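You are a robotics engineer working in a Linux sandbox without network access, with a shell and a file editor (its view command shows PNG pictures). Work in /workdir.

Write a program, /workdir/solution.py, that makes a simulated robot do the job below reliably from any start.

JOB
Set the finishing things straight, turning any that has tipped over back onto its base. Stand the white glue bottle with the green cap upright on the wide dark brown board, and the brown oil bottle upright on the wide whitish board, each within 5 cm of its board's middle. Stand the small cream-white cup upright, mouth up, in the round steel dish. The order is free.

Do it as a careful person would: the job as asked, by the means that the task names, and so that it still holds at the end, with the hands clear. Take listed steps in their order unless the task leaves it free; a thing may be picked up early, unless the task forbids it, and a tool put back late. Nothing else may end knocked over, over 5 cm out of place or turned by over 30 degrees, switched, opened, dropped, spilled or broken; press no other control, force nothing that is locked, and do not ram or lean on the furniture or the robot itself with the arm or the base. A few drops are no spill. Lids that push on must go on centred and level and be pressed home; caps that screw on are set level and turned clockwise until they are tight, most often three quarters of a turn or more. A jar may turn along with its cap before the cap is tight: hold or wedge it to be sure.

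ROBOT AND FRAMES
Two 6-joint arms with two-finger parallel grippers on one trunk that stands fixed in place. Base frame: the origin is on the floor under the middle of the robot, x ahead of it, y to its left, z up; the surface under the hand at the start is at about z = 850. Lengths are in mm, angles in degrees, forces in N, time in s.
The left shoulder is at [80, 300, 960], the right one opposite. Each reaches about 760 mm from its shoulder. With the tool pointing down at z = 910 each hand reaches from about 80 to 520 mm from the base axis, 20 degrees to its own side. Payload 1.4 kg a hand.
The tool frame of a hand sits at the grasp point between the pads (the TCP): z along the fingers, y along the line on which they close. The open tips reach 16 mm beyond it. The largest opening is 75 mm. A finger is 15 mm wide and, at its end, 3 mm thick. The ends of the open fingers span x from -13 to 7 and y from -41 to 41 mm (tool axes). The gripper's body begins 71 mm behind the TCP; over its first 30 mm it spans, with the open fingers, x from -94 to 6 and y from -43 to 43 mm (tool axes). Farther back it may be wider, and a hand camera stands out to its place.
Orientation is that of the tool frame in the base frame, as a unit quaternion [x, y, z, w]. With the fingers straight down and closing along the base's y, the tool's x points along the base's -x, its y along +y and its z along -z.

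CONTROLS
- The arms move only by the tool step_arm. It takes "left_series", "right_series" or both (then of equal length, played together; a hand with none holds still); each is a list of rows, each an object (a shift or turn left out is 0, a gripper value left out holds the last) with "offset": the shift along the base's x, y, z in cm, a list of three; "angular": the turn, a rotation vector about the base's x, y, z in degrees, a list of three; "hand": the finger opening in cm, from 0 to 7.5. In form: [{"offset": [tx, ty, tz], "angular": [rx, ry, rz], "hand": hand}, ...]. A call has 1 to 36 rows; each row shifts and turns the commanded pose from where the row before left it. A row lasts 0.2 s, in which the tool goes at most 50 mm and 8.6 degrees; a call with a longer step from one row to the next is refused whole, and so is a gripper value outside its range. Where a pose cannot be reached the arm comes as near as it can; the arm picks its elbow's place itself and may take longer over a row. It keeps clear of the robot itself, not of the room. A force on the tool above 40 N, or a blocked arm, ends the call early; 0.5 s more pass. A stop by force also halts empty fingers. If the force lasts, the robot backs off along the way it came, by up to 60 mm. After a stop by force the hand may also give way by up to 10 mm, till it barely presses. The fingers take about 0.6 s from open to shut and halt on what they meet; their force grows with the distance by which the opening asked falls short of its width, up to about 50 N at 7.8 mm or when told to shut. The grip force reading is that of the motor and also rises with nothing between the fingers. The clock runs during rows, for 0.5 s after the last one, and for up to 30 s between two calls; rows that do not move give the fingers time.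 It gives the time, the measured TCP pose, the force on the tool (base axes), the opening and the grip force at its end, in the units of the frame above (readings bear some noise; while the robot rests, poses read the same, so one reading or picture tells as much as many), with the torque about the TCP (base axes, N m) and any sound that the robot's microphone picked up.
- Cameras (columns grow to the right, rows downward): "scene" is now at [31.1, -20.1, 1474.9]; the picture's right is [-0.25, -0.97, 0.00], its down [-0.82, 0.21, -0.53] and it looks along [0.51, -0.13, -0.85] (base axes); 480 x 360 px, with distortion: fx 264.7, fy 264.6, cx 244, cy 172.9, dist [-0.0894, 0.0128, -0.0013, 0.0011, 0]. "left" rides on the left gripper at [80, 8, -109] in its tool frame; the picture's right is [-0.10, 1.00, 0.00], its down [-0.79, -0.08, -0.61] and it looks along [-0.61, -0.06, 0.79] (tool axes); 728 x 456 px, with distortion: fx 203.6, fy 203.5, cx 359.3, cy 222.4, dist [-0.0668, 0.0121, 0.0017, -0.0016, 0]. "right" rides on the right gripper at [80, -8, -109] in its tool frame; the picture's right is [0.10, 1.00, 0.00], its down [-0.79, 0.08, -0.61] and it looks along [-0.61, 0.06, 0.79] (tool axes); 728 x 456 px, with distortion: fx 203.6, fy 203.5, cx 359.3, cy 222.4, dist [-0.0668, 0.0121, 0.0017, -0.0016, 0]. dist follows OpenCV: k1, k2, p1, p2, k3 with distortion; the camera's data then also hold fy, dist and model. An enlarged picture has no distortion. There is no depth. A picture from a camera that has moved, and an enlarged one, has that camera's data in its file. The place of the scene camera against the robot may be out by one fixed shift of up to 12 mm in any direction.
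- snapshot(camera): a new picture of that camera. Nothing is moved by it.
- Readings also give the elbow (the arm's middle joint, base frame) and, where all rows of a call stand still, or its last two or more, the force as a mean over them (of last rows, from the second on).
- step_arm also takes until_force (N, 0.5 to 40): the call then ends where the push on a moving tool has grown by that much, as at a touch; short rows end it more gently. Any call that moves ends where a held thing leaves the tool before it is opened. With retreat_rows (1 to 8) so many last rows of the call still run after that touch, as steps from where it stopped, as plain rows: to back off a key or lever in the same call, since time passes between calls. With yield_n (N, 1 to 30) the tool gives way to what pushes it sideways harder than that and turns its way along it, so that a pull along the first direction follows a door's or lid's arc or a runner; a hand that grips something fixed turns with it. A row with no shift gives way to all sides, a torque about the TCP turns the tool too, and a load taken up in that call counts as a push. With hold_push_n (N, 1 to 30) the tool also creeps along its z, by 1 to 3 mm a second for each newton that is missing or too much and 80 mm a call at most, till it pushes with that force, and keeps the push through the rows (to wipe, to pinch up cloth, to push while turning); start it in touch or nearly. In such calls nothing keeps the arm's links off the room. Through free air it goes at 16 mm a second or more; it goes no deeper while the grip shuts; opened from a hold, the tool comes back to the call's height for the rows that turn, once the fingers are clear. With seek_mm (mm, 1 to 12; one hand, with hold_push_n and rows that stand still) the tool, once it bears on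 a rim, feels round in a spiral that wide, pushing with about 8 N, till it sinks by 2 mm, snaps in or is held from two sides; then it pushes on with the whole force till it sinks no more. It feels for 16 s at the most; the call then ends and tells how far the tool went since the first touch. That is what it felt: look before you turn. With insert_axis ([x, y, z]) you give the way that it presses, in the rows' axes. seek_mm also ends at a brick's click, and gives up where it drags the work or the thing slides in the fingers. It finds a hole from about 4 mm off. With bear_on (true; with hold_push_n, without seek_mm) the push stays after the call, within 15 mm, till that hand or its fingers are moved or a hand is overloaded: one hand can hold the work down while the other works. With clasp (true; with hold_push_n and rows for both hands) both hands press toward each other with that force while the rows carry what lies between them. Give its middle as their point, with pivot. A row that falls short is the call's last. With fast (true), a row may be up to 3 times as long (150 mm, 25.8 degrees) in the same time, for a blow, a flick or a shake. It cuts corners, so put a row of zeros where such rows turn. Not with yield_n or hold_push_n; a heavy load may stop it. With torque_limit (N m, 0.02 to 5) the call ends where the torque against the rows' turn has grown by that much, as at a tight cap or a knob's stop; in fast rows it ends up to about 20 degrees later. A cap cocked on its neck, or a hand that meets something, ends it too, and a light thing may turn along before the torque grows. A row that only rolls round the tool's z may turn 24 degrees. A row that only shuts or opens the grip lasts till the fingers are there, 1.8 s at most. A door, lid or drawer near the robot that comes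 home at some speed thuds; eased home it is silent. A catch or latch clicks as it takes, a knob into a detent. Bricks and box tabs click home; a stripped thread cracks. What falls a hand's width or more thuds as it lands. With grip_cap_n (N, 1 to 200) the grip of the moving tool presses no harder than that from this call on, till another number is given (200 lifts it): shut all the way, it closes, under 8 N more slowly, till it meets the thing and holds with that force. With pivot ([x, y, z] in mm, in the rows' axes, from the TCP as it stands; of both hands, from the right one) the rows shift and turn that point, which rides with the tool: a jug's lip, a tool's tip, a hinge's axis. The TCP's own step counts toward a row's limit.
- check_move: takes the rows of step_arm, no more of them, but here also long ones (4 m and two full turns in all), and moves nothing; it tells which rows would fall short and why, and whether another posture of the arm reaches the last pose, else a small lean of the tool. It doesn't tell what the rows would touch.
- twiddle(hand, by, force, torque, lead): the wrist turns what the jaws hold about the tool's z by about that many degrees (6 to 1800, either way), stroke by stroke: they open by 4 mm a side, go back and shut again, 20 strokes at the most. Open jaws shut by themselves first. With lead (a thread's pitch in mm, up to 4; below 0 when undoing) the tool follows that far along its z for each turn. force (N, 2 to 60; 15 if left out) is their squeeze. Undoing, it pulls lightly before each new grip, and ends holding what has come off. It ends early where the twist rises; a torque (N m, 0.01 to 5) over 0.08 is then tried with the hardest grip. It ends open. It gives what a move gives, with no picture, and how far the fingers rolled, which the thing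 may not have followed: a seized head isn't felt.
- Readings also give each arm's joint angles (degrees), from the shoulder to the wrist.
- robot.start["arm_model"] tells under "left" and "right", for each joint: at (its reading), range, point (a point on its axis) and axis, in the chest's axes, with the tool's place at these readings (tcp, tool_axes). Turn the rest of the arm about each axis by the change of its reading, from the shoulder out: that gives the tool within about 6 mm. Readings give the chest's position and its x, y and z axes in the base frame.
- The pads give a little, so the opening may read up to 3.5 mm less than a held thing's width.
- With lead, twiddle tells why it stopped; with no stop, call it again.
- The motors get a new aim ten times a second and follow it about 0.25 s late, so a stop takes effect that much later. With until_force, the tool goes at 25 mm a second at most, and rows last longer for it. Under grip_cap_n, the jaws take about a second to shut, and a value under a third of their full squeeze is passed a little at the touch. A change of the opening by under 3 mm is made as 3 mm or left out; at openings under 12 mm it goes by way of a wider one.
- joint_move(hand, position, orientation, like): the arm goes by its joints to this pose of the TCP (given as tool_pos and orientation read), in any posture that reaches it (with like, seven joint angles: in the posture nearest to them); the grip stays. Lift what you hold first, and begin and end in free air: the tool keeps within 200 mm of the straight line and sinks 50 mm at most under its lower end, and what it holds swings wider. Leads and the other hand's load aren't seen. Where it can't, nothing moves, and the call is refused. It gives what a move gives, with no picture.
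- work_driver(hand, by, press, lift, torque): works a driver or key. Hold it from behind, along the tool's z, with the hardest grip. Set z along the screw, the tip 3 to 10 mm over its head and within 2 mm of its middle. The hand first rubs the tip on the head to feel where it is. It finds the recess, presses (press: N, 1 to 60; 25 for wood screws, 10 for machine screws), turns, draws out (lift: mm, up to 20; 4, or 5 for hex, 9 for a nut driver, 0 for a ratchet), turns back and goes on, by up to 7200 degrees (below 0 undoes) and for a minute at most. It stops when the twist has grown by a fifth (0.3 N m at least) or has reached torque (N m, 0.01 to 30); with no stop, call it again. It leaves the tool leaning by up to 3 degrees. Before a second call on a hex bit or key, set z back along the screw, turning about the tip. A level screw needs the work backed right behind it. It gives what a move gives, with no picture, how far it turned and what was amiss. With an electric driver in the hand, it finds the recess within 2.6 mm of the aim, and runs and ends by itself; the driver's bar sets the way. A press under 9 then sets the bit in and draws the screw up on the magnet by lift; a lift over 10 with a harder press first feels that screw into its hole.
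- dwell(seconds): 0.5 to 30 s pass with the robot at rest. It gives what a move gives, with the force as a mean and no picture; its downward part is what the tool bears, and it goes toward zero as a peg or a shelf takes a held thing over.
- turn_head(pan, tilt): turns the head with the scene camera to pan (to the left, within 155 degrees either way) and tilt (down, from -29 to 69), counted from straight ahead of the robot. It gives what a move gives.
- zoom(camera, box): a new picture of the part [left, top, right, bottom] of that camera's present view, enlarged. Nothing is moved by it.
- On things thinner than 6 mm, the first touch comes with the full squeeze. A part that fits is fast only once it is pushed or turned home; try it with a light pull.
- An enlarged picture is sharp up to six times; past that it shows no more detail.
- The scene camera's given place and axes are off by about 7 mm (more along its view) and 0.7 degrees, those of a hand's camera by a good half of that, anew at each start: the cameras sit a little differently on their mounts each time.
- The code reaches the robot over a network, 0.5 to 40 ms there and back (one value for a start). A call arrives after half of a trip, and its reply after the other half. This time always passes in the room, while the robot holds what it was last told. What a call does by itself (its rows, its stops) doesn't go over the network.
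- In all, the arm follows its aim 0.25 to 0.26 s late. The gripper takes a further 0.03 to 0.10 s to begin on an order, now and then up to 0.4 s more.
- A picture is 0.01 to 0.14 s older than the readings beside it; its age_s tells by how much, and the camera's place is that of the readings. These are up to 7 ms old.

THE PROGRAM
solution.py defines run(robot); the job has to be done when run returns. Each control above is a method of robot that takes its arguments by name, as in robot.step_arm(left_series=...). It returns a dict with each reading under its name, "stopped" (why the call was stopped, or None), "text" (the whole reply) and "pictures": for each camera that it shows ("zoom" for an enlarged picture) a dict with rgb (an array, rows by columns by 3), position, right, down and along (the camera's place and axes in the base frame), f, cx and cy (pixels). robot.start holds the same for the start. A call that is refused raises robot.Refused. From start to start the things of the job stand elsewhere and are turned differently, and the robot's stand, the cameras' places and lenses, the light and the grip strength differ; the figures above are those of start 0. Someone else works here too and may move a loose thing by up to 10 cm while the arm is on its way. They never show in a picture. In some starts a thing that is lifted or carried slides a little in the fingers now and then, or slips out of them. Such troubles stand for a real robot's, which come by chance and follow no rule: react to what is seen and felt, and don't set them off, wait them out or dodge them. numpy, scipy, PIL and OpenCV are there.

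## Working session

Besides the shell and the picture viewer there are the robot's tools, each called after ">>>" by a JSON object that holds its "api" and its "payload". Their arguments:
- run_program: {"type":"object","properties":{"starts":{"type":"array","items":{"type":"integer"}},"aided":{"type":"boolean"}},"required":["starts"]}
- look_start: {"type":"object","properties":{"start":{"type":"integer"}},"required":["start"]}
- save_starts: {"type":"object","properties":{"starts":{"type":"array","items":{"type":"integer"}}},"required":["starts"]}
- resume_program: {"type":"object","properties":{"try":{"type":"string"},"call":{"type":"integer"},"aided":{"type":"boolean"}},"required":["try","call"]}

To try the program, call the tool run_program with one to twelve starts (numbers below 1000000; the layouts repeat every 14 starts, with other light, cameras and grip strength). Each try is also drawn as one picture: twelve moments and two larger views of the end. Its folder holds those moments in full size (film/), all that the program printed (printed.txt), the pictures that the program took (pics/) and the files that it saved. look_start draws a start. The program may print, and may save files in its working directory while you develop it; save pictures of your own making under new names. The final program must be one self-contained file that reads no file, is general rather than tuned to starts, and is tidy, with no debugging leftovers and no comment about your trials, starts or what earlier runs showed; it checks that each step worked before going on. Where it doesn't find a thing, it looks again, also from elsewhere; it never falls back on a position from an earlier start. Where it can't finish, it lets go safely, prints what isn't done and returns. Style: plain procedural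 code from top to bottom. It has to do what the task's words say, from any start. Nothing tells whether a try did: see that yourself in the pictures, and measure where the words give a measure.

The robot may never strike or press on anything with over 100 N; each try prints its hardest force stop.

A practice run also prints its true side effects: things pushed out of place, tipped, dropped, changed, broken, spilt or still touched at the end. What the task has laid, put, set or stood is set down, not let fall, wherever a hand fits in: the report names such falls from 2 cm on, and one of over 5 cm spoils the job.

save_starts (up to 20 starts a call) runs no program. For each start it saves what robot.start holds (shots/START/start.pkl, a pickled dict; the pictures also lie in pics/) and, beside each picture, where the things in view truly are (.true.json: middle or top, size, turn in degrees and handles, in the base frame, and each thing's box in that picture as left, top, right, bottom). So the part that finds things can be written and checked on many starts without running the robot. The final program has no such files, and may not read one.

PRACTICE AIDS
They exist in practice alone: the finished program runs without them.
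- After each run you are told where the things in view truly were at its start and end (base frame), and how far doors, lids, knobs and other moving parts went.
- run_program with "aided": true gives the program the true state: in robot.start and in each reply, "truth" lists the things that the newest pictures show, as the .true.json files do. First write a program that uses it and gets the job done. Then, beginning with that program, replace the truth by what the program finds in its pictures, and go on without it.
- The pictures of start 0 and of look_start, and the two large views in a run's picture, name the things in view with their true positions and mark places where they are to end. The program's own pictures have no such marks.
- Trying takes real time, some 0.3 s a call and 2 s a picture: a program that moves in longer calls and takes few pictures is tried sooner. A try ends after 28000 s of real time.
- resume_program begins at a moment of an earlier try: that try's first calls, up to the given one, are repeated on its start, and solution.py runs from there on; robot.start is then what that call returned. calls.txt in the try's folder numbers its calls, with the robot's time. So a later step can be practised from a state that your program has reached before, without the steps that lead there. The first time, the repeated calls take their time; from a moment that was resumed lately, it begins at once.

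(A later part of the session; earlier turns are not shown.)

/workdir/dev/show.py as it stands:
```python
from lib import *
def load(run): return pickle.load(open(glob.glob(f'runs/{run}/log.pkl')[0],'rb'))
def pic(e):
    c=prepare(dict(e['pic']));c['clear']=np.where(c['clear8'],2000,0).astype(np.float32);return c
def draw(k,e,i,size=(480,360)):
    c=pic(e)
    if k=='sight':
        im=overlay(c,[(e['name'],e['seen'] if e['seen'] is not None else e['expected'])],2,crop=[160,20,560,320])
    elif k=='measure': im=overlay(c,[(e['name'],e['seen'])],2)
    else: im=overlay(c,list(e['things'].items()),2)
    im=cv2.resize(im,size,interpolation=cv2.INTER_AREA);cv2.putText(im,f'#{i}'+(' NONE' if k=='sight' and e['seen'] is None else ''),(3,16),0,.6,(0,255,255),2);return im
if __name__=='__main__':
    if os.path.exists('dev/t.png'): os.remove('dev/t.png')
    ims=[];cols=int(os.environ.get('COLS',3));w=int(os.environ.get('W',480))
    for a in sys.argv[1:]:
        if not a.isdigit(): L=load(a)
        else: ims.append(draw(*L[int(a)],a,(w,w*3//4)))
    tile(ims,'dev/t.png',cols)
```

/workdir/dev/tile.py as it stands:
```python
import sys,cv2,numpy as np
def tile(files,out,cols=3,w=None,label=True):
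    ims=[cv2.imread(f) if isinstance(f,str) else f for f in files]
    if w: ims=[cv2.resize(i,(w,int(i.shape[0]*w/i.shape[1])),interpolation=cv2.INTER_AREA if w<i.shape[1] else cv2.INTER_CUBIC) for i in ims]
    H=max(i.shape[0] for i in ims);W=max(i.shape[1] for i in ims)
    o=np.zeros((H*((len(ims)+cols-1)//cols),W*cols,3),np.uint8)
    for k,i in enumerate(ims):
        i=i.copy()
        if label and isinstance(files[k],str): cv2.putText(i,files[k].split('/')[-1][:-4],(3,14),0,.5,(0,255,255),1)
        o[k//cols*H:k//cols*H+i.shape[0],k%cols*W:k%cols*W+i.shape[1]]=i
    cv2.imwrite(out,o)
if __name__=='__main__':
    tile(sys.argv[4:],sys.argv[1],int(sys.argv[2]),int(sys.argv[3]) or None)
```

```bash
cd /workdir; cat src/e_planning.py
```

```text
# ---------------------------------------------------------------- planning

STAND_OFF = 65  # how far from a grip the hand waits and looks
HOVER = 55  # how high over its place a carried thing waits
SAG = 12 * UP  # how much lower than it is read the hand may be
OPENINGS = {"oil bottle": 75, "glue bottle": 75, "cup": 28}
SPINS = turn(2, np.arange(0, 360, 7.5))


def bottle_grips(heights):
    """Grips across a bottle's body, as (cost, tool pose in the bottle's frame)."""
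    return [(abs(lean - 15) / 30 + abs(height - heights[0]) / 20 + roll / 90,
             (np.array([5.0, 0, height]), turn(1, 90 + lean) @ turn(2, roll)))
            for height in heights for lean in (-10, 0, 6, 12, 18, 24) for roll in (0, 180)]


def cup_grips():
    """Pinches of the cup's wall, leaning along the rim, as (cost, tool pose in the cup's frame)."""
    return [(abs(lean - 15) ** 2 / 1200,
             (np.array([0.0, 40.5 * side, 34]), turn(0, -11 * side) @ turn(1, 180 - lean)))
            for lean in range(-45, 61, 15) for side in (1, -1)]


GRIPS = {"oil bottle": bottle_grips((100, 88, 110)), "glue bottle": bottle_grips((86, 96, 72, 56)), "cup": cup_grips()}


def obstacles(things, without=None):
    points = [carry(pose, np.vstack([SHAPES[name]["skin"], SHAPES[name]["edges"][0]]))
              for name, pose in things.items() if name != without]
    return cKDTree(np.concatenate(points + [np.zeros((1, 3))]))


def clearance(room, centres, radii):
    """How far each ball is from the bench and the things on it, up to about 40 mm."""
    distances = np.empty(centres.shape[:-1])
    for size in (radii <= 15, radii > 15):
        distances[..., size] = room.query(centres[..., size, :], eps=0.1, distance_upper_bound=radii[size].max(initial=0) + 40)[0]
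    return np.minimum(np.minimum(distances, centres[..., 2] - BENCH) - radii, 40)


def load_balls(name, held):
    """Balls in the tool frame that cover a thing held in this pose."""
    skin = SHAPES[name]["skin"]
    points = carry(held, skin[np.unique(np.round(skin / 25), axis=0, return_index=True)[1]])
    return np.column_stack([points, np.full(len(points), 4)])


def way_out(name, thing, tool):
    """The direction in which the open fingers leave a thing: out of the cup's mouth, or straight back."""
    return thing[1][..., 2] if name == "cup" else -tool[1][..., 2]


def grip_costs(hand, name, grips, pose, room):
    """For each grip, spun about the thing's axis in each way: its cost, and the thing's pose so spun."""
    shape = (len(grips), len(SPINS))
    spun = np.broadcast_to(pose[0], shape + (3,)), np.broadcast_to(pose[1] @ SPINS, shape + (3, 3))
    tools = compose(spun, tuple(np.array(part)[:, None] for part in zip(*grips)))
    outward = way_out(name, spun, tools)
    stages = [tools, shifted(tools, STAND_OFF / 2 * outward), shifted(tools, STAND_OFF * outward), shifted(tools, HOVER * UP)]
    joints = np.stack([inverse(hand, stage) for stage in stages], 2)
    spare = slack(joints).min(-1)
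    reached = spare > 0
    gaps = clearance(room, *arm_balls(hand, joints[reached][:, :3], hand_balls(OPENINGS[name]))).min(1)
    tightest = gaps.min(-1)
    crowding = 0.6 * (np.maximum(1 - gaps / 25, 0) ** 2).sum(-1) + 16 * np.maximum(1 - tightest / 8, 0) ** 2
    costs = np.full(shape, np.inf)
    costs[reached] = np.where(tightest > 1, crowding + 4 * np.maximum(1 - spare[reached] / 14, 0) ** 2, np.inf)
    return costs + (joints[:, :, 0, 4] / 70) ** 2 + (joints[:, :, 0, 5] / 150) ** 2, spun


def goal_places(things, name):
    """Upright poses on a thing's board or in its dish, as (cost, pose)."""
    support = things[JOBS[name]]
    top = SUPPORTS[JOBS[name]][2] + BENCH
    offsets = [(x, y) for x in (-30, -15, 0, 15, 30) for y in (-20, -10, 0, 10, 20)
               if np.hypot(x, y) < (1 if name == "cup" else 34)]
    return [((x / 22) ** 2 + (y / 14) ** 2, (np.append((support[0] + support[1] @ [x, y, 0])[:2], top), np.eye(3)))
            for x, y in offsets]


def spare_places(things, name, origin):
    """Poses on bare bench, near the origin, where a thing can be set down to be gripped anew, as (cost, pose)."""
    others = obstacles(things, name)
    front = min([origin[0]] + [middle_of(other, pose)[0] for other, pose in things.items()]) - 40
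    spots = lattice(np.arange(max(front, 330), 600, 25), range(-420, 421, 25))
    spots = spots[np.argsort(length(spots - origin))]
    rotations = [np.eye(3)] + ([] if name == "cup" else list(turn(2, [-50, 0, 50]) @ turn(1, 90)))
    places = []
    for rotation in rotations:
        poses = rested({}, name, spots, rotation)
        gaps = others.query(carry(poses, SHAPES[name]["skin"][:80]))[0].min(1)
        places += [(length(poses[0][i] - origin) / 150 + max(60 - gaps[i], 0) / 15, pick(poses, i))
                   for i in np.flatnonzero(gaps > 25)[:40:3]]
    return places


def least_costs(name, places, room):
    """The least cost of having a thing at each place, by hand and by grip."""
    grips = [grip for _, grip in GRIPS[name]]
    return np.array([[cost + grip_costs(hand, name, grips, pose, room)[0].min(1) for hand in SIDE] for cost, pose in places])


def plan_transfer(things, name):
    """The hand, the tool pose for the grip, and a spare place if the goal needs a second grip."""
    room = obstacles(things, name)
    own = np.array([cost for cost, _ in GRIPS[name]])
    at_start = least_costs(name, [(0, things[name])], room)[0] + own
    at_goal = least_costs(name, goal_places(things, name), room).min(0)
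    totals, spare = at_start + at_goal, None
    if totals.min() > 12:
        places = spare_places(things, name, middle_of(name, things[name]))
        at_spare = least_costs(name, places, room).reshape((-1,) + at_start.shape)
        detours = 3 + at_start + at_spare + (at_spare + at_goal + own).min((1, 2), keepdims=True)
        if detours.min(initial=np.inf) < totals.min():
            best = detours.min((1, 2)).argmin()
            totals, spare = detours[best], places[best]
    if np.isinf(totals.min()):
        raise RuntimeError(f"no grip on the {name} leads to its place")
    side, style = np.unravel_index(totals.argmin(), totals.shape)
    hand, grip = list(SIDE)[side], GRIPS[name][style][1]
    costs, spun = grip_costs(hand, name, [grip], things[name], room)
    return hand, grip, pick(spun, (0, costs.argmin())), spare


def plan_placing(hand, name, held, places, room):
    """The tool pose that sets a thing, held so, on the best of these places; None if none is in reach."""
    options, now = [], tool_pose(hand)
    for cost, pose in places:
        costs, spun = grip_costs(hand, name, [invert(held)], pose, room)
        tools = compose(pick(spun, 0), invert(held))
        changes = length(tools[0] + HOVER * UP - now[0]) + 2 * length(twist(now[1], tools[1]))
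        costs = cost + costs[0] + np.minimum(changes / 40, 1)
        options.append((costs.min(), pick(tools, costs.argmin())))
    cost, tool = min(options, key=lambda option: option[0], default=(np.inf, None))
    return tool if np.isfinite(cost) else None


def plan_path(hand, target, room, load=np.empty((0, 4))):
    """A short, smooth path of joint angles to the target that keeps clear, and its least clearance."""
    start, end = joints_of(hand), np.clip(inverse(hand, target), LOWEST, HIGHEST)
    balls = np.vstack([load, hand_balls(reading(hand, "opening"))])

    def paths(bends, count):
        shares = np.linspace(0, 1, count)[:, None]
        return start + shares * (end - start) + np.sin(np.pi * shares * [1, 2, 3]) @ bends

    def costs(bends):
        joints = paths(bends, 22)
        centres, radii = arm_balls(hand, joints, balls)
        strides = (length(np.diff(centres, axis=1)) ** 2).mean(-1).sum(-1)
        crowding = (np.maximum(32 - clearance(room, centres - SAG, radii).min(-1), 0) ** 2).sum(-1)
        return strides / 20 + crowding + 50 * (np.maximum(3 - slack(joints), 0) ** 2).sum(-1)

    best = mean = np.zeros((3, 6))
    spread = np.outer([14, 7, 4], np.ones(6)) * min(1, np.abs(end - start).max() / 30)
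    for _ in range(16):
        bends = np.concatenate([[best, mean], mean + spread * RANDOM.normal(size=(58, 3, 6))])
        elite = bends[np.argsort(costs(bends))[:10]]
        best, mean, spread = elite[0], elite.mean(0), 0.4 * spread + 0.6 * elite.std(0)
    path = paths(best, 150)
    gaps = clearance(room, *arm_balls(hand, path, balls)).min(-1)
    return path, gaps.min() - min(gaps[0], gaps[-1], 12)
```

```bash
cd /workdir; cat src/f_job.py; cat src/z_dev.py
```

```text
# ---------------------------------------------------------------- the job

def travel(hand, target, room, load=np.empty((0, 4))):
    """Go to the target by a clear way; with a load, in legs, since the arm sags differently along the way."""
    for _ in range(3):
        path, margin = plan_path(hand, target, room, load)
        if margin > -4:
            for leg in np.array_split(path, 3 if len(load) and np.ptp(path, axis=0).max() > 15 else 1):
                follow(hand, leg)
            return
    raise RuntimeError(f"no clear way for the {hand} hand")


def parking_pose(hand):
    return np.array([240.0, -500.0 * SIDE[hand], 1010.0]), turn(2, -48 * SIDE[hand]) @ turn(1, 160)


def park(hand, things):
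    room = obstacles(things)
    plans = [plan_path(hand, parking_pose(hand), room)]
    while plans[-1][1] < -4 and len(plans) < 3:
        plans.append(plan_path(hand, parking_pose(hand), room))
    follow(hand, max(plans, key=lambda plan: plan[1])[0])
    relax(hand)


def gauge_arm(hand, things):
    """Learn how far the hand truly lies from where the motors say, by looking at the bench from above."""
    results = []
    for y, heading in ((220, 30), (220, 60), (300, 0)):
        lookout = np.array([330.0, -y * SIDE[hand], 1120.0]), turn(2, heading * SIDE[hand]) @ turn(1, 125)
        travel(hand, lookout, obstacles(things))
        results.append((*sight_bench(hand, things), joints_of(hand)))
        if results[-1][1] > 0.44:
            break
    tool, score, joints = max(results, key=lambda result: result[1])
    if score > 0.3:
        wrist = (turn(2, joints[0]) @ turn(1, joints[1] + joints[2])).T @ tool[1]
        RIG["joint errors"][hand][3:] = Rotation.from_matrix(wrist).as_euler("YXZ", degrees=True) - joints[3:]
        RIG["root errors"][hand] += tool[0] - forward(hand, joints)[0][0]
    park(hand, things)


def take(hand, things, name, grip, pose):
    """Close in on a thing by the hand camera and grip it; gives its pose in the tool frame."""
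    set_fingers(hand, OPENINGS[name])
    tool = compose(pose, grip)
    travel(hand, shifted(tool, STAND_OFF * way_out(name, pose, tool)), obstacles(things))
    planned = pose
    look_over(things, SEARCH_ORDER)
    if name not in things or length(middle_of(name, things[name]) - middle_of(name, planned)) > 15:
        raise RuntimeError(f"the {name} is no longer where it was")
    if np.isinf(grip_costs(hand, name, [grip], pose, obstacles(things, name))[0][0, 0]):
        raise RuntimeError(f"something is in the way of the grip on the {name}")
    first_turns = 12 if name == "cup" else 5
    for distance, shifts, turns, tries in ((STAND_OFF, 14, first_turns, 200), (32, 5, 3, 40), (0, 3, 2, 20)):
        seen, score = sight(hand_view(hand), name, compose(invert(tool_pose(hand)), pose), shifts, turns, tries)
        if score < 0.38:
            raise RuntimeError(f"the {hand} hand's camera doesn't see the {name}")
        pose = compose(tool_pose(hand), seen)
        if angle(pose[1][:, 2], planned[1][:, 2]) > 16:
            things[name] = pose
            raise RuntimeError(f"the {name} lies otherwise than it seemed")
        tool = compose(pose, grip)
        reach(hand, shifted(tool, distance * way_out(name, pose, tool)), 1.5 if distance == 0 else 3)
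    held = compose(invert(tool_pose(hand)), pose)
    set_fingers(hand, 0)
    del things[name]
    if not gripping(hand):
        raise RuntimeError(f"the {hand} hand has shut on nothing")
    return held


def check_hold(hand, name, held):
    """Measure how a thing sits in the fingers now."""
    if not gripping(hand):
        raise RuntimeError(f"the {name} has slipped out of the {hand} hand")
    seen, score = sight(hand_view(hand), name, held, (10, 2, 10), (3, 10, 3), 80)
    return seen if score > 0.3 else held


def lift(hand, name, held, room):
    """Take up a thing's weight, then raise it, edging away from what stands next to it."""
    tool = tool_pose(hand)
    reach(hand, shifted(tool, 8 * UP), 4, 8)
    balls = np.vstack([load_balls(name, held), hand_balls(reading(hand, "opening"))])
    shifts = np.array([[x, y, HOVER] for x in (0, -15, 15) for y in (0, -15, 15)], float)
    joints = inverse(hand, (tool[0] + shifts[:, None] * np.array([[0.5], [1]]), tool[1]))
    gaps = clearance(room, *arm_balls(hand, joints, balls)).min(-1).sum(-1)
    merit = gaps - 0.2 * length(shifts[:, :2]) + 5 * np.minimum(slack(joints).min(-1) - 2, 0)
    reach(hand, shifted(tool, shifts[merit.argmax()]), 6, 3)


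def sight_dish(hand, things, held):
    """Measure the dish past the held cup, so that the arm's own error drops out."""
    picture, tool = hand_view(hand), tool_pose(hand)
    cover(picture, carry(held, SHAPES["cup"]["edges"][0]), 0)
    seen, score = sight(picture, "steel dish", compose(invert(tool), things["steel dish"]), 14, 4, 120)
    if score > 0.35:
        things["steel dish"] = np.append(compose(tool, seen)[0][:2], BENCH), np.eye(3)


def bring(hand, things, name, held, spare):
    """Carry a thing to above its place, looking again at the hold and the place on arrival.

    Gives the hold and the tool pose that sets the thing down.
    """
    origin = middle_of(name, compose(tool_pose(hand), held))
    for _ in range(6):
        room = obstacles(things)
        places = [spare] if spare else goal_places(things, name) if JOBS[name] in things else []
        target = plan_placing(hand, name, held, places, room)
        if target is None:
            target = plan_placing(hand, name, held, spare_places(things, name, origin), room)
            if target is None:
                raise RuntimeError(f"the {name} can't be set down as it is held")
            spare = 0, compose(target, held)
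        above, now = shifted(target, HOVER * UP), tool_pose(hand)
        if length(above[0] - now[0]) < 15 and length(twist(above[1], now[1])) < 6:
            return held, target
        travel(hand, above, room, load_balls(name, held))
        reach(hand, above, 4, 3)
        held = check_hold(hand, name, held)
        things[name] = compose(tool_pose(hand), held)
        look_over(things, [other for other in SEARCH_ORDER if other != name])
        del things[name]
        if name == "cup" and JOBS[name] in things and not spare:
            sight_dish(hand, things, held)
    raise RuntimeError(f"the {name} doesn't stay over its place")


def lower(hand, target):
    """Go down over the target in small steps until the held thing rests, so that the hand no longer follows."""
    lags = [0.0]
    while tool_pose(hand)[0][2] > target[0][2] - 45 and len(lags) < 50:
        height = tool_pose(hand)[0][2]
        step = 7 if height > target[0][2] + 25 else 4
        glide(hand, (np.append(target[0][:2], height - step), target[1]))
        lags.append(lags[-1] + step - (height - tool_pose(hand)[0][2]))
        if lags[-1] - min(lags[-8:]) > 13 + np.clip(height - target[0][2] - 10, 0, 12):
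            height = tool_pose(hand)[0][2]
            relax(hand)
            if height - tool_pose(hand)[0][2] < 4:
                return
    raise RuntimeError("nothing was felt under the held thing")


def let_go(hand, things, name, held):
    """Open the fingers, centre them round the thing and draw them away."""
    set_fingers(hand, OPENINGS[name])
    seen, score = sight(hand_view(hand), name, held, 4, 4, 40)
    seen, tool = seen if score > 0.3 else held, tool_pose(hand)
    things[name] = compose(tool, seen)
    if name != "cup":
        at_fingers = seen[0] - seen[1][:, 2] * (seen[0] @ seen[1][:, 2])
        tool = shifted(tool, tool[1][:, 1] * np.clip(at_fingers[1], -6, 6))
        reach(hand, tool, 2, 3)
    for share in (0.3, 0.6, 1):
        glide(hand, shifted(tool, share * STAND_OFF * way_out(name, things[name], tool)))


def give_up(hand, things, name):
    """Set down what the hand still holds, and back away."""
    if gripping(hand):
        lower(hand, shifted(tool_pose(hand), -HOVER * UP))
    if reading(hand, "opening") < OPENINGS[name] - 5:
        set_fingers(hand, OPENINGS[name])
    tool = tool_pose(hand)
    glide(hand, shifted(tool, -50 * tool[1][:, 2]))
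    look_over(things, SEARCH_ORDER)


def transfer(things, name):
    """Move a thing to its place, or to a spare place from which it can be gripped better."""
    hand, grip, pose, spare = plan_transfer(things, name)
    try:
        held = take(hand, things, name, grip, pose)
        lift(hand, name, held, obstacles(things))
        held, target = bring(hand, things, name, check_hold(hand, name, held), spare)
        lower(hand, target)
        let_go(hand, things, name, held)
    except RuntimeError as trouble:
        print(f"{name}: {trouble}")
        give_up(hand, things, name)
    park(hand, things)


def stands_right(things, name):
    if name not in things or JOBS[name] not in things:
        return False
    offset = length((things[name][0] - things[JOBS[name]][0])[:2])
    return tilt_of(things[name]) < 8 and offset < (28 if name == "cup" else 43)


def run(robot):
    RIG.update({"robot": robot, "readings": robot.start, "head shift": np.zeros(3), "mounts": {}})
    RIG["root errors"] = {hand: np.zeros(3) for hand in SIDE}
    RIG["joint errors"] = {hand: np.zeros(6) for hand in SIDE}
    RIG["homes"] = {hand: joints_of(hand) for hand in SIDE}
    RIG["aims"] = dict(RIG["homes"])
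    for hand in SIDE:
        glide(hand, shifted(tool_pose(hand), 100 * UP), 18)
        follow(hand, np.linspace(joints_of(hand), inverse(hand, parking_pose(hand)), 100))
        set_fingers(hand, 75)
        gauge_hand_camera(hand)
    aim_head(0, 50)
    gauge_head_height()
    things = {}
    survey(things)
    for hand in SIDE:
        gauge_arm(hand, things)
    tries = dict.fromkeys(JOBS, 0)
    while True:
        open_jobs = [name for name in JOBS if not stands_right(things, name)]
        doable = [name for name in open_jobs if name in things and JOBS[name] in things and tries[name] < 4]
        if not doable:
            break
        name = doable[0]
        tries[name] += 1
        try:
            transfer(things, name)
        except RuntimeError as trouble:
            print(f"{name}: {trouble}")
        survey(things)
    for name in open_jobs:
        print(f"Not done: the {name} does not stand on its {JOBS[name]}.")
    if not open_jobs:
        print("Both bottles and the cup stand upright on their places.")


# ================================================================ DEV HARNESS
import pickle as _pk, time as _tm, sys as _sys, traceback as _tb
np.set_printoptions(suppress=True, linewidth=220, precision=1)
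_LOG = []
_TR = {}
_TN = {'glue bottle': 'glue bottle', 'oil bottle': 'oil bottle', 'oil dish': 'cup', 'steel parts dish': 'steel dish', 'duct tape': 'tape roll',
       'walnut board': 'dark board', 'ash board': 'pale board', 'tape measure': 'tape measure', 'rubber stamp': 'stamp'}
_OUT = open('dev.txt', 'w')
def _p(*a):
    print('[%5.1f]' % RIG['readings'].get('time_s', 0), *a, file=_OUT); _OUT.flush()
def _truth(n):
    t = _TR.get(n)
    return (np.array(t['centre']), t['tilt']) if t else None
class _Proxy:
    def __init__(self, r):
        self._r = r; self.start = r.start; self.Refused = r.Refused; self.n = 0
    def __getattr__(self, k):
        f = getattr(self._r, k)
        def call(**kw):
            r = f(**kw); self.n += 1
            for t in r.get('truth') or []:
                if t['name'] in _TN and 'centre' in t:
                    n = _TN[t['name']]
                    if n in _TR and length(np.subtract(t['centre'], _TR[n]['centre'])) > 3: _p('      ~~ truth', n, _TR[n]['centre'], '->', t['centre'], 'tilt', t.get('tilt'), 'call', self.n)
                    _TR[n] = t
            if k == 'step_arm' and (r['stopped'] or 'reach' in r['text'] or 'sound' in r['text'].lower() or 'heard' in r['text'].lower()):
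                _p('  !! call', self.n, r['stopped'], '|', ' '.join(l for l in r['text'].split('\n') if not l.startswith(('left_', 'right_', 'chest', 'head', 'time')))[:300])
            return r
        return call
def _wrap(name, after, before=None):
    f = globals()[name]
    def g(*a, **k):
        t = _tm.process_time()
        b = before(*a, **k) if before else None
        r = f(*a, **k)
        after(r, _tm.process_time() - t, b, *a, **k)
        return r
    globals()[name] = g
_last = {}
def _slim(c): return {k: v for k, v in c.items() if k not in ('tones', 'votes', 'clear')} | {'clear8': (c['clear'] > 0)}
_wrap('hand_view', lambda r, t, b, *a: _last.update(hand=r))
_wrap('head_view', lambda r, t, b, *a: _last.update(head=r))
_wrap('hand_view', lambda r, t, b, h: _last.update(side=h))
def _a_sight(res, t, b, c, name, expected, *a):
    hand = _last['side']; tool = tool_pose(hand); r, sc = res
    _LOG.append(('sight', dict(call=RIG['robot'].n, pic=_slim(c), name=name, expected=expected, seen=r, score=sc, tool=tool, args=a, hand=hand, opening=reading(hand, 'opening'), truth=_truth(name))))
    w = compose(tool, r); tr = _truth(name)
    _p('  sight #%d' % (len(_LOG) - 1), name, 'sc %.2f' % sc, 'd', middle_of(name, r) - middle_of(name, expected), 'rot', twist(expected[1], r[1]), 'world', middle_of(name, w), 'tilt %.1f' % tilt_of(w),
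       ('err %s ttilt %s' % (middle_of(name, w) - tr[0], tr[1])) if tr else '', 'open %.1f' % reading(hand, 'opening'), 'g %.0f' % reading(hand, 'grasp_force'))
_wrap('sight', _a_sight)
def _a_cand(r, t, b, picture, things, name, spots):
    far = [x for x in r if length(middle_of(name, x[1]) - middle_of(name, r[0][1])) > 40]
    _p('  search', name, '%.2f' % r[0][0], 'next %.2f' % (far[0][0] if far else -1), middle_of(name, r[0][1]), 'tilt %.0f' % tilt_of(r[0][1]), '%.1fs' % t)
_wrap('candidates', _a_cand)
def _a_measure(res, t, b, picture, things, name, guesses):
    tr = _truth(name); sc, r = res; col = likeness(picture, name, pick(r, None), 300)[0]
    _LOG.append(('measure', dict(call=RIG['robot'].n, pic=_slim(_last['head']), name=name, seen=r, score=sc, colour=col, guesses=guesses, things=dict(things), truth=tr)))
    _p('  measure #%d' % (len(_LOG) - 1), name, 'sc %.2f (%.2f+%.2f)' % (sc, (3 * sc - 2 * col) / 4, col), middle_of(name, r), 'tilt %.0f' % tilt_of(r), ('err %s ttilt %s' % (middle_of(name, r) - tr[0], tr[1])) if tr else '')
_wrap('measure', _a_measure)
def _a_weigh(r, t, b, picture): _last.update(wide=picture)
_wrap('weigh_paints', _a_weigh)
def _a_look(r, t, b, things, names):
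    _LOG.append(('look', dict(call=RIG['robot'].n, pic=_slim(_last['wide']), before=b, things=dict(things), names=list(names), truth=dict(_TR))))
    _p('look #%d' % (len(_LOG) - 1), 'missing', [n for n in names if n not in things], '%.1fs' % t)
_wrap('look_over', _a_look, lambda things, names: dict(things))
_wrap('gauge_head_height', lambda r, t, b: _p('head shift', RIG['head shift']))
_wrap('sight_bench', lambda r, t, b, hand, things: _p('  bench', hand, 'sc %.2f' % r[1], r[0][0] - tool_pose(hand)[0], twist(tool_pose(hand)[1], r[0][1])))
_wrap('gauge_arm', lambda r, t, b, hand, things: _p('arm', hand, RIG['joint errors'][hand][3:], RIG['root errors'][hand]))
_wrap('gauge_hand_camera', lambda r, t, b, h: _p('mount', h, RIG['mounts'][h]['position']))
_wrap('plan_transfer', lambda r, t, b, things, name: _p('PLAN', name, r[0], r[1][0], 'lean %.0f' % (angle(r[1][1][:, 2], UP) - 90), 'q', inverse(r[0], compose(r[2], r[1])).round(), 'spare' if r[3] else '', r[3][1][0] if r[3] else '', '%.1fs' % t, 'call', RIG['robot'].n))
_wrap('plan_placing', lambda r, t, b, hand, name, held, places, room: _p('  placing', None if r is None else (compose(r, held)[0], inverse(hand, r).round()), '%.1fs' % t))
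_wrap('plan_path', lambda r, t, b, hand, target, *a: _p('  path to', target[0], 'margin %.0f' % r[1], 'top %.0f' % forward(hand, r[0])[0][0][:, 2].max(), '%.1fs' % t))
_wrap('reach', lambda r, t, b, hand, target, *a: _p('  reach', RIG['robot'].n - b, 'calls ->', tool_pose(hand)[0] - target[0], twist(target[1], tool_pose(hand)[1]), 'F', reading(hand, 'wrist_force'), 'lag', RIG['aims'][hand] - joints_of(hand)), lambda *a: RIG['robot'].n)
def _a_follow(r, t, b, hand, path, *a):
    if np.ptp(path, axis=0).max() > 8 and not a: _p('    leg err', tool_pose(hand)[0] - forward(hand, path[-1])[0][0])
    _last.setdefault('steps', []).append('%.1f/%.0f' % (b - tool_pose(hand)[0][2], reading(hand, 'wrist_force')[2]))
_wrap('follow', _a_follow, lambda hand, *a: tool_pose(hand)[0][2])
_wrap('relax', lambda r, t, b, hand: _last.setdefault('steps', []).append('relax %s' % (tool_pose(hand)[0] - b)), lambda hand: tool_pose(hand)[0])
def _a_lower(r, t, b, hand, target, *a): _p('  lowered to', tool_pose(hand)[0] - target[0], twist(target[1], tool_pose(hand)[1]), ' '.join(_last.pop('steps', [])))
_wrap('lower', _a_lower, lambda *a: _last.pop('steps', None))
_wrap('set_fingers', lambda r, t, b, hand, o: _p('  fingers', o, reading(hand, 'opening'), 'g', reading(hand, 'grasp_force'), 'moved', tool_pose(hand)[0] - b), lambda hand, o: tool_pose(hand)[0])
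_print = print
def print(*a, **k):
    if 'file' not in k: _print('[%5.1f]' % RIG['readings'].get('time_s', 0), '>>>', *a, 'call', RIG['robot'].n, file=_OUT)
    _print(*a, **k)
_run = run
def run(robot):
    t = _tm.process_time()
    try:
        _run(_Proxy(robot))
    except Exception:
        _print(_tb.format_exc(), file=_OUT); _print(_tb.format_exc()[-600:])
    _p('END cpu %.0f' % (_tm.process_time() - t), 'calls', RIG['robot'].n)
    _pk.dump(_LOG, open('log.pkl', 'wb')); _OUT.close()
```

```bash
cd /workdir; for s in 28 29 30 31 32 33 34 35; do grep -E "measure #[01] " runs/008_start$s/dev.txt | cut -c1-90; done; grep -h "reach" runs/008_start3[0-3]/dev.txt | cut -c1-110 | head -50; cat dev/lib.py dev/s5.py
```

```text
[ 16.3]   measure #0 dark board sc 1.28 (0.57+0.79) [718.6 -81.4 861. ] tilt 0 err [ 4.6  
[ 16.3]   measure #1 pale board sc 1.33 (0.62+0.75) [602.5 239.9 860.5] tilt 0 err [ 6.5 1
[ 16.0]   measure #0 dark board sc 1.24 (0.60+0.66) [732.7  73.6 861.3] tilt 0 err [ 6.7 -
[ 16.0]   measure #1 pale board sc 1.22 (0.51+0.81) [593.6 302.7 860.9] tilt 1 err [5.6 7.
[ 15.6]   measure #0 dark board sc 1.04 (0.43+0.70) [794.7  -7.9 862.2] tilt 1 err [25.7 -
[ 15.6]   measure #1 pale board sc 0.80 (0.43+0.35) [724.1 221.5 860.6] tilt 1 err [29.1  
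[ 16.1]   measure #0 dark board sc 0.96 (0.46+0.52) [732.1  16.1 861.5] tilt 1 err [32.1  
[ 16.1]   measure #1 pale board sc 0.95 (0.45+0.53) [731.  318.9 860.4] tilt 1 err [31.  3
[ 15.9]   measure #0 dark board sc 1.17 (0.53+0.70) [657.4   0.9 861.3] tilt 0 err [ 7.4 -
[ 15.9]   measure #1 pale board sc 1.11 (0.49+0.68) [651.5 322.7 860.3] tilt 1 err [ 5.5 1
[ 16.2]   measure #0 dark board sc 1.15 (0.51+0.70) [652.1  15.6 861.1] tilt 0 err [2.1 5.
[ 16.2]   measure #1 pale board sc 1.26 (0.67+0.57) [559.3 368.5 860.1] tilt 0 err [4.3 4.
[ 15.8]   measure #0 dark board sc 1.15 (0.55+0.63) [769.4 -35.8 861.5] tilt 1 err [12.4 -
[ 15.8]   measure #1 pale board sc 1.34 (0.67+0.67) [690.7 246.1 860.8] tilt 1 err [ 3.7 -
[ 16.3]   measure #0 dark board sc 1.27 (0.61+0.69) [710.6  15.6 861.1] tilt 0 err [-3.4  
[ 16.3]   measure #1 pale board sc 1.11 (0.47+0.72) [690.6 349.4 860.2] tilt 0 err [-5.4 2
[ 67.9]   reach 2 calls -> [-0.4 -0.1 -1.3] [ 0.1 -0.3 -0.1] F [ 3.9 -2.  -1. ] lag [-0.1 -0.9  0.1  0.3 -0.3 
[ 71.4]   reach 2 calls -> [-0.6 -0.1  1.4] [-0.  0. -0.] F [-4.5  0.3  1.8] lag [ 0.2  0.7 -0.6 -0.6  0.1  0.
[ 73.6]   reach 1 calls -> [-0.3 -0.4  0.3] [ 0.1 -0.1  0.1] F [-3.8  0.4  1.7] lag [ 0.3  0.7 -0.6 -0.6  0.4 
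[ 83.5]   reach 6 calls -> [-1.1  0.8  0.3] [0.1 0.2 0.1] F [ 4.  -1.5 -2.6] lag [ 0.  -1.5 -0.7 -3.9 -0.1  0.
[ 85.9]   reach 1 calls -> [ 0.3  3.2 -2.7] [ 0.2 -0.5 -0.1] F [ 0.4  0.4 -5.3] lag [-0.4 -1.6 -1.7 -2.5 -0.4 
[ 93.0]   reach 0 calls -> [-0.7 -0.8  0.4] [-0.3 -0.1 -0.6] F [-8.4  0.  -4.6] lag [ 0.2 -0.1 -1.8 -2.7 -0.6 
[110.9]   reach 0 calls -> [ 0.1  0.9 -0. ] [0. 0. 0.] F [-4.9  1.4 -0.4] lag [-0.  -0.   0.  -0.1  0.1 -0.1]
[138.7]   reach 1 calls -> [ 1.5 -0.1  0.9] [-0.1 -0.2  0.1] F [0.7 0.  1.6] lag [ 0.3  0.4  0.4 -0.2  0.3  0.
[141.0]   reach 1 calls -> [0.6 0.9 1.1] [ 0.1  0.  -0.1] F [-0.4 -0.2  1.5] lag [ 0.2  0.3  0.8 -0.5  0.3  0.
[143.2]   reach 1 calls -> [-0.2  0.2  1. ] [-0.2 -0.3 -0.1] F [-2.8 -0.7  1.9] lag [ 0.1  0.7  0.3 -0.2  0.1 
[149.6]   reach 3 calls -> [-0.5 -1.7 -1.6] [-0.6  0.6 -0.1] F [-4.3  0.3 -3.1] lag [ 0.  -1.  -0.5 -0.6 -1.2 
[153.1]   reach 2 calls -> [0.3 0.5 0.3] [-0.   0.3  0. ] F [-0.4  1.2 -3.9] lag [-0.3 -2.3  0.1 -1.  -1.6 -0.
[178.0]   reach 3 calls -> [ -4.6  -1.6 -52.8] [-2.4  5.5 -0.2] F [1.8 0.7 1.9] lag [ 0.   1.1  1.8  6.  -1.  
[193.1]   reach 1 calls -> [-1.  -0.7  0.1] [ 0.1  0.3 -0.6] F [-2.4  0.  -2.3] lag [-0.1  0.3 -0.7  0.8 -0.7 
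[214.2]   reach 0 calls -> [0.2 0.2 0. ] [0. 0. 0.] F [-0.4  1.   0.1] lag [ 0.1  0.   0.   0.  -0.   0.1]
[244.3]   reach 4 calls -> [-1.1 -0.9  0.8] [-0.1  0.1 -0.2] F [-1.2 -0.8 -2.1] lag [ 0.2 -0.7 -0.6  0.2 -0.1 
[248.0]   reach 2 calls -> [ 0. -0.  0.] [ 0.  -0.3 -0.2] F [-0.7 -1.5  2. ] lag [ 0.3  1.1 -0.5  0.4  0.1  0.
[250.2]   reach 1 calls -> [ 1.1 -0.2 -0.6] [0.  0.1 0.1] F [ 0.2 -0.7  2.1] lag [ 0.3  0.8 -0.   0.2  0.1  0.
[255.5]   reach 2 calls -> [-0.8 -1.7 -2.5] [-0.6  0.6 -0. ] F [-2.7  0.3 -3.7] lag [ 0.2 -0.5 -1.   0.6 -0.7 
[259.0]   reach 2 calls -> [ 0.6 -0.3  3.1] [-0.2 -0.2 -0. ] F [ 0.8  0.  -3.8] lag [ 0.1 -0.9 -1.1  0.5 -1.3 
[374.2]   reach 3 calls -> [-0.7  0.7  1.2] [ 0.1 -0.2  0.2] F [ 2.6  2.9 -0.4] lag [-0.4 -0.9  0.9 -1.  -1.2 
[377.6]   reach 2 calls -> [ 0.9 -0.7 -1. ] [-0.   0.1  0. ] F [-4.3 -1.6 -0.1] lag [-0.5  0.5 -0.6 -1.3 -1.1 
[380.8]   reach 2 calls -> [0.7 1.  0.9] [ 0.1  0.1 -0. ] F [-4.8 -0.9 -0.4] lag [-0.6  0.5  0.1 -1.9 -1.2 -0.
[387.4]   reach 4 calls -> [ 0.8 -1.5  1.2] [-0.  -0.1 -0.1] F [ 3.4  2.1 -3. ] lag [-0.2 -1.6  0.3 -3.5 -0.7 
[389.7]   reach 1 calls -> [-1.5 -0.9 -4.1] [-0.2 -0.4  0.1] F [ 0.6  0.1 -4.8] lag [-0.3 -1.6 -1.  -2.1 -0.9 
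[410.3]   reach 3 calls -> [-24.3  -1.4 -37.9] [-0.6  7.  -0.1] F [-4.3 -0.8  0.3] lag [ 0.2 -1.4  3.3 -3.   0
[419.9]   reach 0 calls -> [ 1.7 -1.8  1.1] [ 0.2 -0.7 -0.6] F [-0.8 -0.4 -0.4] lag [ 0.7  0.6 -2.4 -0.4  0.9 
[ 69.0]   reach 1 calls -> [ 1.5 -0.2 -1.8] [ 0.1 -0.2  0.1] F [-0.5  2.  -1.8] lag [-0.1 -0.1 -0.6  0.3  0.  
[ 71.3]   reach 1 calls -> [-1.8  0.9  2. ] [0.1 0.2 0.1] F [-3.6  1.7  0.7] lag [-0.1  0.6 -0.7 -0.4  0.1  0.
[ 76.9]   reach 4 calls -> [ 0.9 -0.4  1.1] [ 0.  -0.1  0. ] F [-0.8  1.2  1.3] lag [-0.4  0.3  0.2 -0.3 -0.5 
[ 86.9]   reach 6 calls -> [-0.4 -0.4 -1.2] [ 0.1  0.2 -0.1] F [ 3.8 -1.4 -3.5] lag [-0.2 -1.6 -0.3 -3.6  0.  
[ 90.4]   reach 2 calls -> [-0.9 -0.2 -1.6] [-0.   0.3 -0. ] F [-0.1 -0.5 -4.5] lag [ 0.2 -1.6 -1.6 -2.8  0.4 
[100.2]   reach 2 calls -> [ 0.5 -0.1 -0.7] [-0.1  0.3 -0.3] F [ 2.1 -0.8 -2.1] lag [ 0.  -1.   0.  -3.1  0.  
[119.0]   reach 0 calls -> [-0.   0.3  0. ] [0. 0. 0.] F [-0.7  0.6 -0.8] lag [-0.  0. -0. -0. -0. -0.]
[149.9]   reach 3 calls -> [ 0.  -0.1 -0.3] [-0.5 -0.1 -0.3] F [ 5.7 -0.6  1.1] lag [ 0.2 -0.9  0.4 -0.1  0.1 
[154.6]   reach 3 calls -> [-1.  -0.3 -2.2] [-0.1  0.3  0. ] F [-4.  -1.1  0. ] lag [ 0.2  0.8 -0.4  0.3 -0.5 
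[157.8]   reach 2 calls -> [ 0.1 -0.3 -0.8] [-0.  -0.1  0. ] F [ 0.7 -1.3  1.5] lag [ 0.3  0.7  0.   0.1 -0.5 
[164.2]   reach 3 calls -> [-0.7 -0.8 -1.1] [-0.   0.7 -0. ] F [-2.7 -0.4 -2.5] lag [ 0.2 -1.  -0.3 -0.4 -0.8 
[167.8]   reach 2 calls -> [-0.1  0.  -0.1] [-0.3 -0.1  0.2] F [ 1.3 -0.5 -4. ] lag [-0.2 -1.5 -1.1  0.5 -1.4 
[187.1]   reach 3 calls -> [-0.   0.2 -4.6] [-0.5  0.2 -0. ] F [ 2.7 -0.2 -3.9] lag [ 0.  -1.7 -1.1 -3.5 -0.2 
[206.6]   reach 0 calls -> [ 0.1 -0.1  0. ] [0. 0. 0.] F [ 5.   1.6 -0.1] lag [-0.  -0.2  0.  -0.2  0.   0.1]
[241.6]   reach 3 calls -> [0.1 0.3 0.5] [ 0.1 -0.2  0.2] F [ 3.4  2.  -1.6] lag [ 0.3 -0.9  0.3  0.1  0.7  0.
[245.1]   reach 2 calls -> [ 0.6 -0.6  0.4] [ 0.1  0.  -0.1] F [-3.2 -1.6  0.8] lag [ 0.1  0.4 -0.5 -0.3 -0.1 
[251.8]   reach 5 calls -> [1.2 1.  1. ] [0.1 0.1 0.3] F [2.1 0.6 0. ] lag [ 0.1 -0.3  0.8 -0.5  0.5 -0.1]
[258.6]   reach 4 calls -> [-0.8 -1.2 -2.4] [-0.3  0.5 -0.2] F [ 0.1  0.8 -3. ] lag [ 0.1 -1.5 -0.6 -2.4 -0.1 
[261.0]   reach 1 calls -> [ 1.6 -0.1  1.8] [ 0.2 -0.7  0.1] F [ 1.   1.  -4.8] lag [ 0.2 -1.5 -0.8 -1.6 -0.  
[272.7]   reach 0 calls -> [1.1 0.8 1.6] [ 0.2 -0.4 -0. ] F [-2.1  0.5 -1.3] lag [-0.1  0.  -0.6 -0.7  0.1  0.
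[ 68.7]   reach 2 calls -> [ 1.9 -1.5  1.7] [ 0.3 -0.4 -0.2] F [ 2.5 -0.3  0.8] lag [-0.  -0.5  0.6 -0.   0.1 
[ 72.0]   reach 2 calls -> [-0.3  0.1 -0.2] [ 0.1  0.1 -0.3] F [-3.2  1.6 -0.6] lag [-0.1  0.5 -0.5 -0.5 -0.3 
[ 74.1]   reach 1 calls -> [ 0.3  0.4 -0.5] [-0.2  0.1  0.4] F [-2.7  2.2  0. ] lag [-0.1  0.4 -0.5 -0.3  0.1 
import sys,glob,pickle,json,time,os
sys.path.insert(0,'/workdir/dev')
for _f in sorted(glob.glob('/workdir/src/[a-y]_*.py')): exec(compile(open(_f).read(),_f,'exec'))
import fit0
from tile import tile
fit0.NAMES.update({'measure':'tape measure','stamp':'rubber stamp'})
KEY={'glue':'glue bottle','oil':'oil bottle','cup':'cup','dish':'steel dish','roll':'tape roll','walnut':'dark board','ash':'pale board','measure':'tape measure','stamp':'stamp'}
def truth_of(s): return {KEY[k]:v for k,v in fit0.true_poses(fit0.layout_truth(s)).items()}
def truth_from(things): return {KEY[k]:v for k,v in fit0.true_poses(things).items()}
def getpic(e): return dict(list(e[2]['pictures'].values())[0])
np.set_printoptions(suppress=True,linewidth=200,precision=1)
def overlay(c,items,scale=2,crop=None,extra=None):
    im=cv2.resize(c['rgb'][:,:,::-1].copy(),None,fx=scale,fy=scale,interpolation=cv2.INTER_CUBIC);allp=[]
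    for sh,pose in items:
        X,_=outline(c,SHAPES[sh] if isinstance(sh,str) else sh,pose);uv=project(c,X)
        ok=in_view(c,X,uv) if 'clear' in c else np.ones(len(X),bool)
        for p,o in zip((uv+.5)*scale-.5,ok): cv2.circle(im,(int(round(p[0])),int(round(p[1]))),1,(0,0,255) if o else (255,128,0),-1)
        allp.append(uv*scale)
    if extra is not None:
        for p in (project(c,extra)+.5)*scale-.5: cv2.circle(im,(int(round(p[0])),int(round(p[1]))),2,(0,255,0),-1)
    if crop is not None:
        if np.isscalar(crop):
            P=np.vstack(allp);a=np.maximum(P.min(0)-crop,0).astype(int);b=(P.max(0)+crop).astype(int)
        else: a,b=np.array(crop).reshape(2,2)*scale
        im=im[a[1]:b[1],a[0]:b[0]]
    return im
RIG.update({"root errors":{h:np.zeros(3) for h in SIDE},"joint errors":{h:np.zeros(6) for h in SIDE},"mounts":{},"homes":{h:np.array([0,26.5,93,60,0,0.]) for h in SIDE}})
from show import *
import lib
for run in ['006_start0','006_start1','006_start2','006_start4']+['008_start%d'%s for s in range(28,36)]:
    L=load(run)
    for i,(k,e) in enumerate(L):
        if k=='measure' and e['name']=='cup':
            look=next(x for kk,x in L[i:] if kk=='look');w=pic(look);weigh_paints(w);w=masked(w,e['things'],'cup');T=e['things']
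            close=masked(pic(e),T,'cup');lib.close_view=lambda *a:close
            R=[lib.measure(w,T,'cup',e['guesses']) for _ in range(3)]
            print(run[4:],i,'T' if length(middle_of('cup',e['guesses'][0])-e['truth'][0])<50 else 'false','was %.2f t%3.0f |'%(e['score'],tilt_of(e['seen'])),' | '.join('%.2f t%3.0f'%(s,tilt_of(p)) for s,p in R))
```

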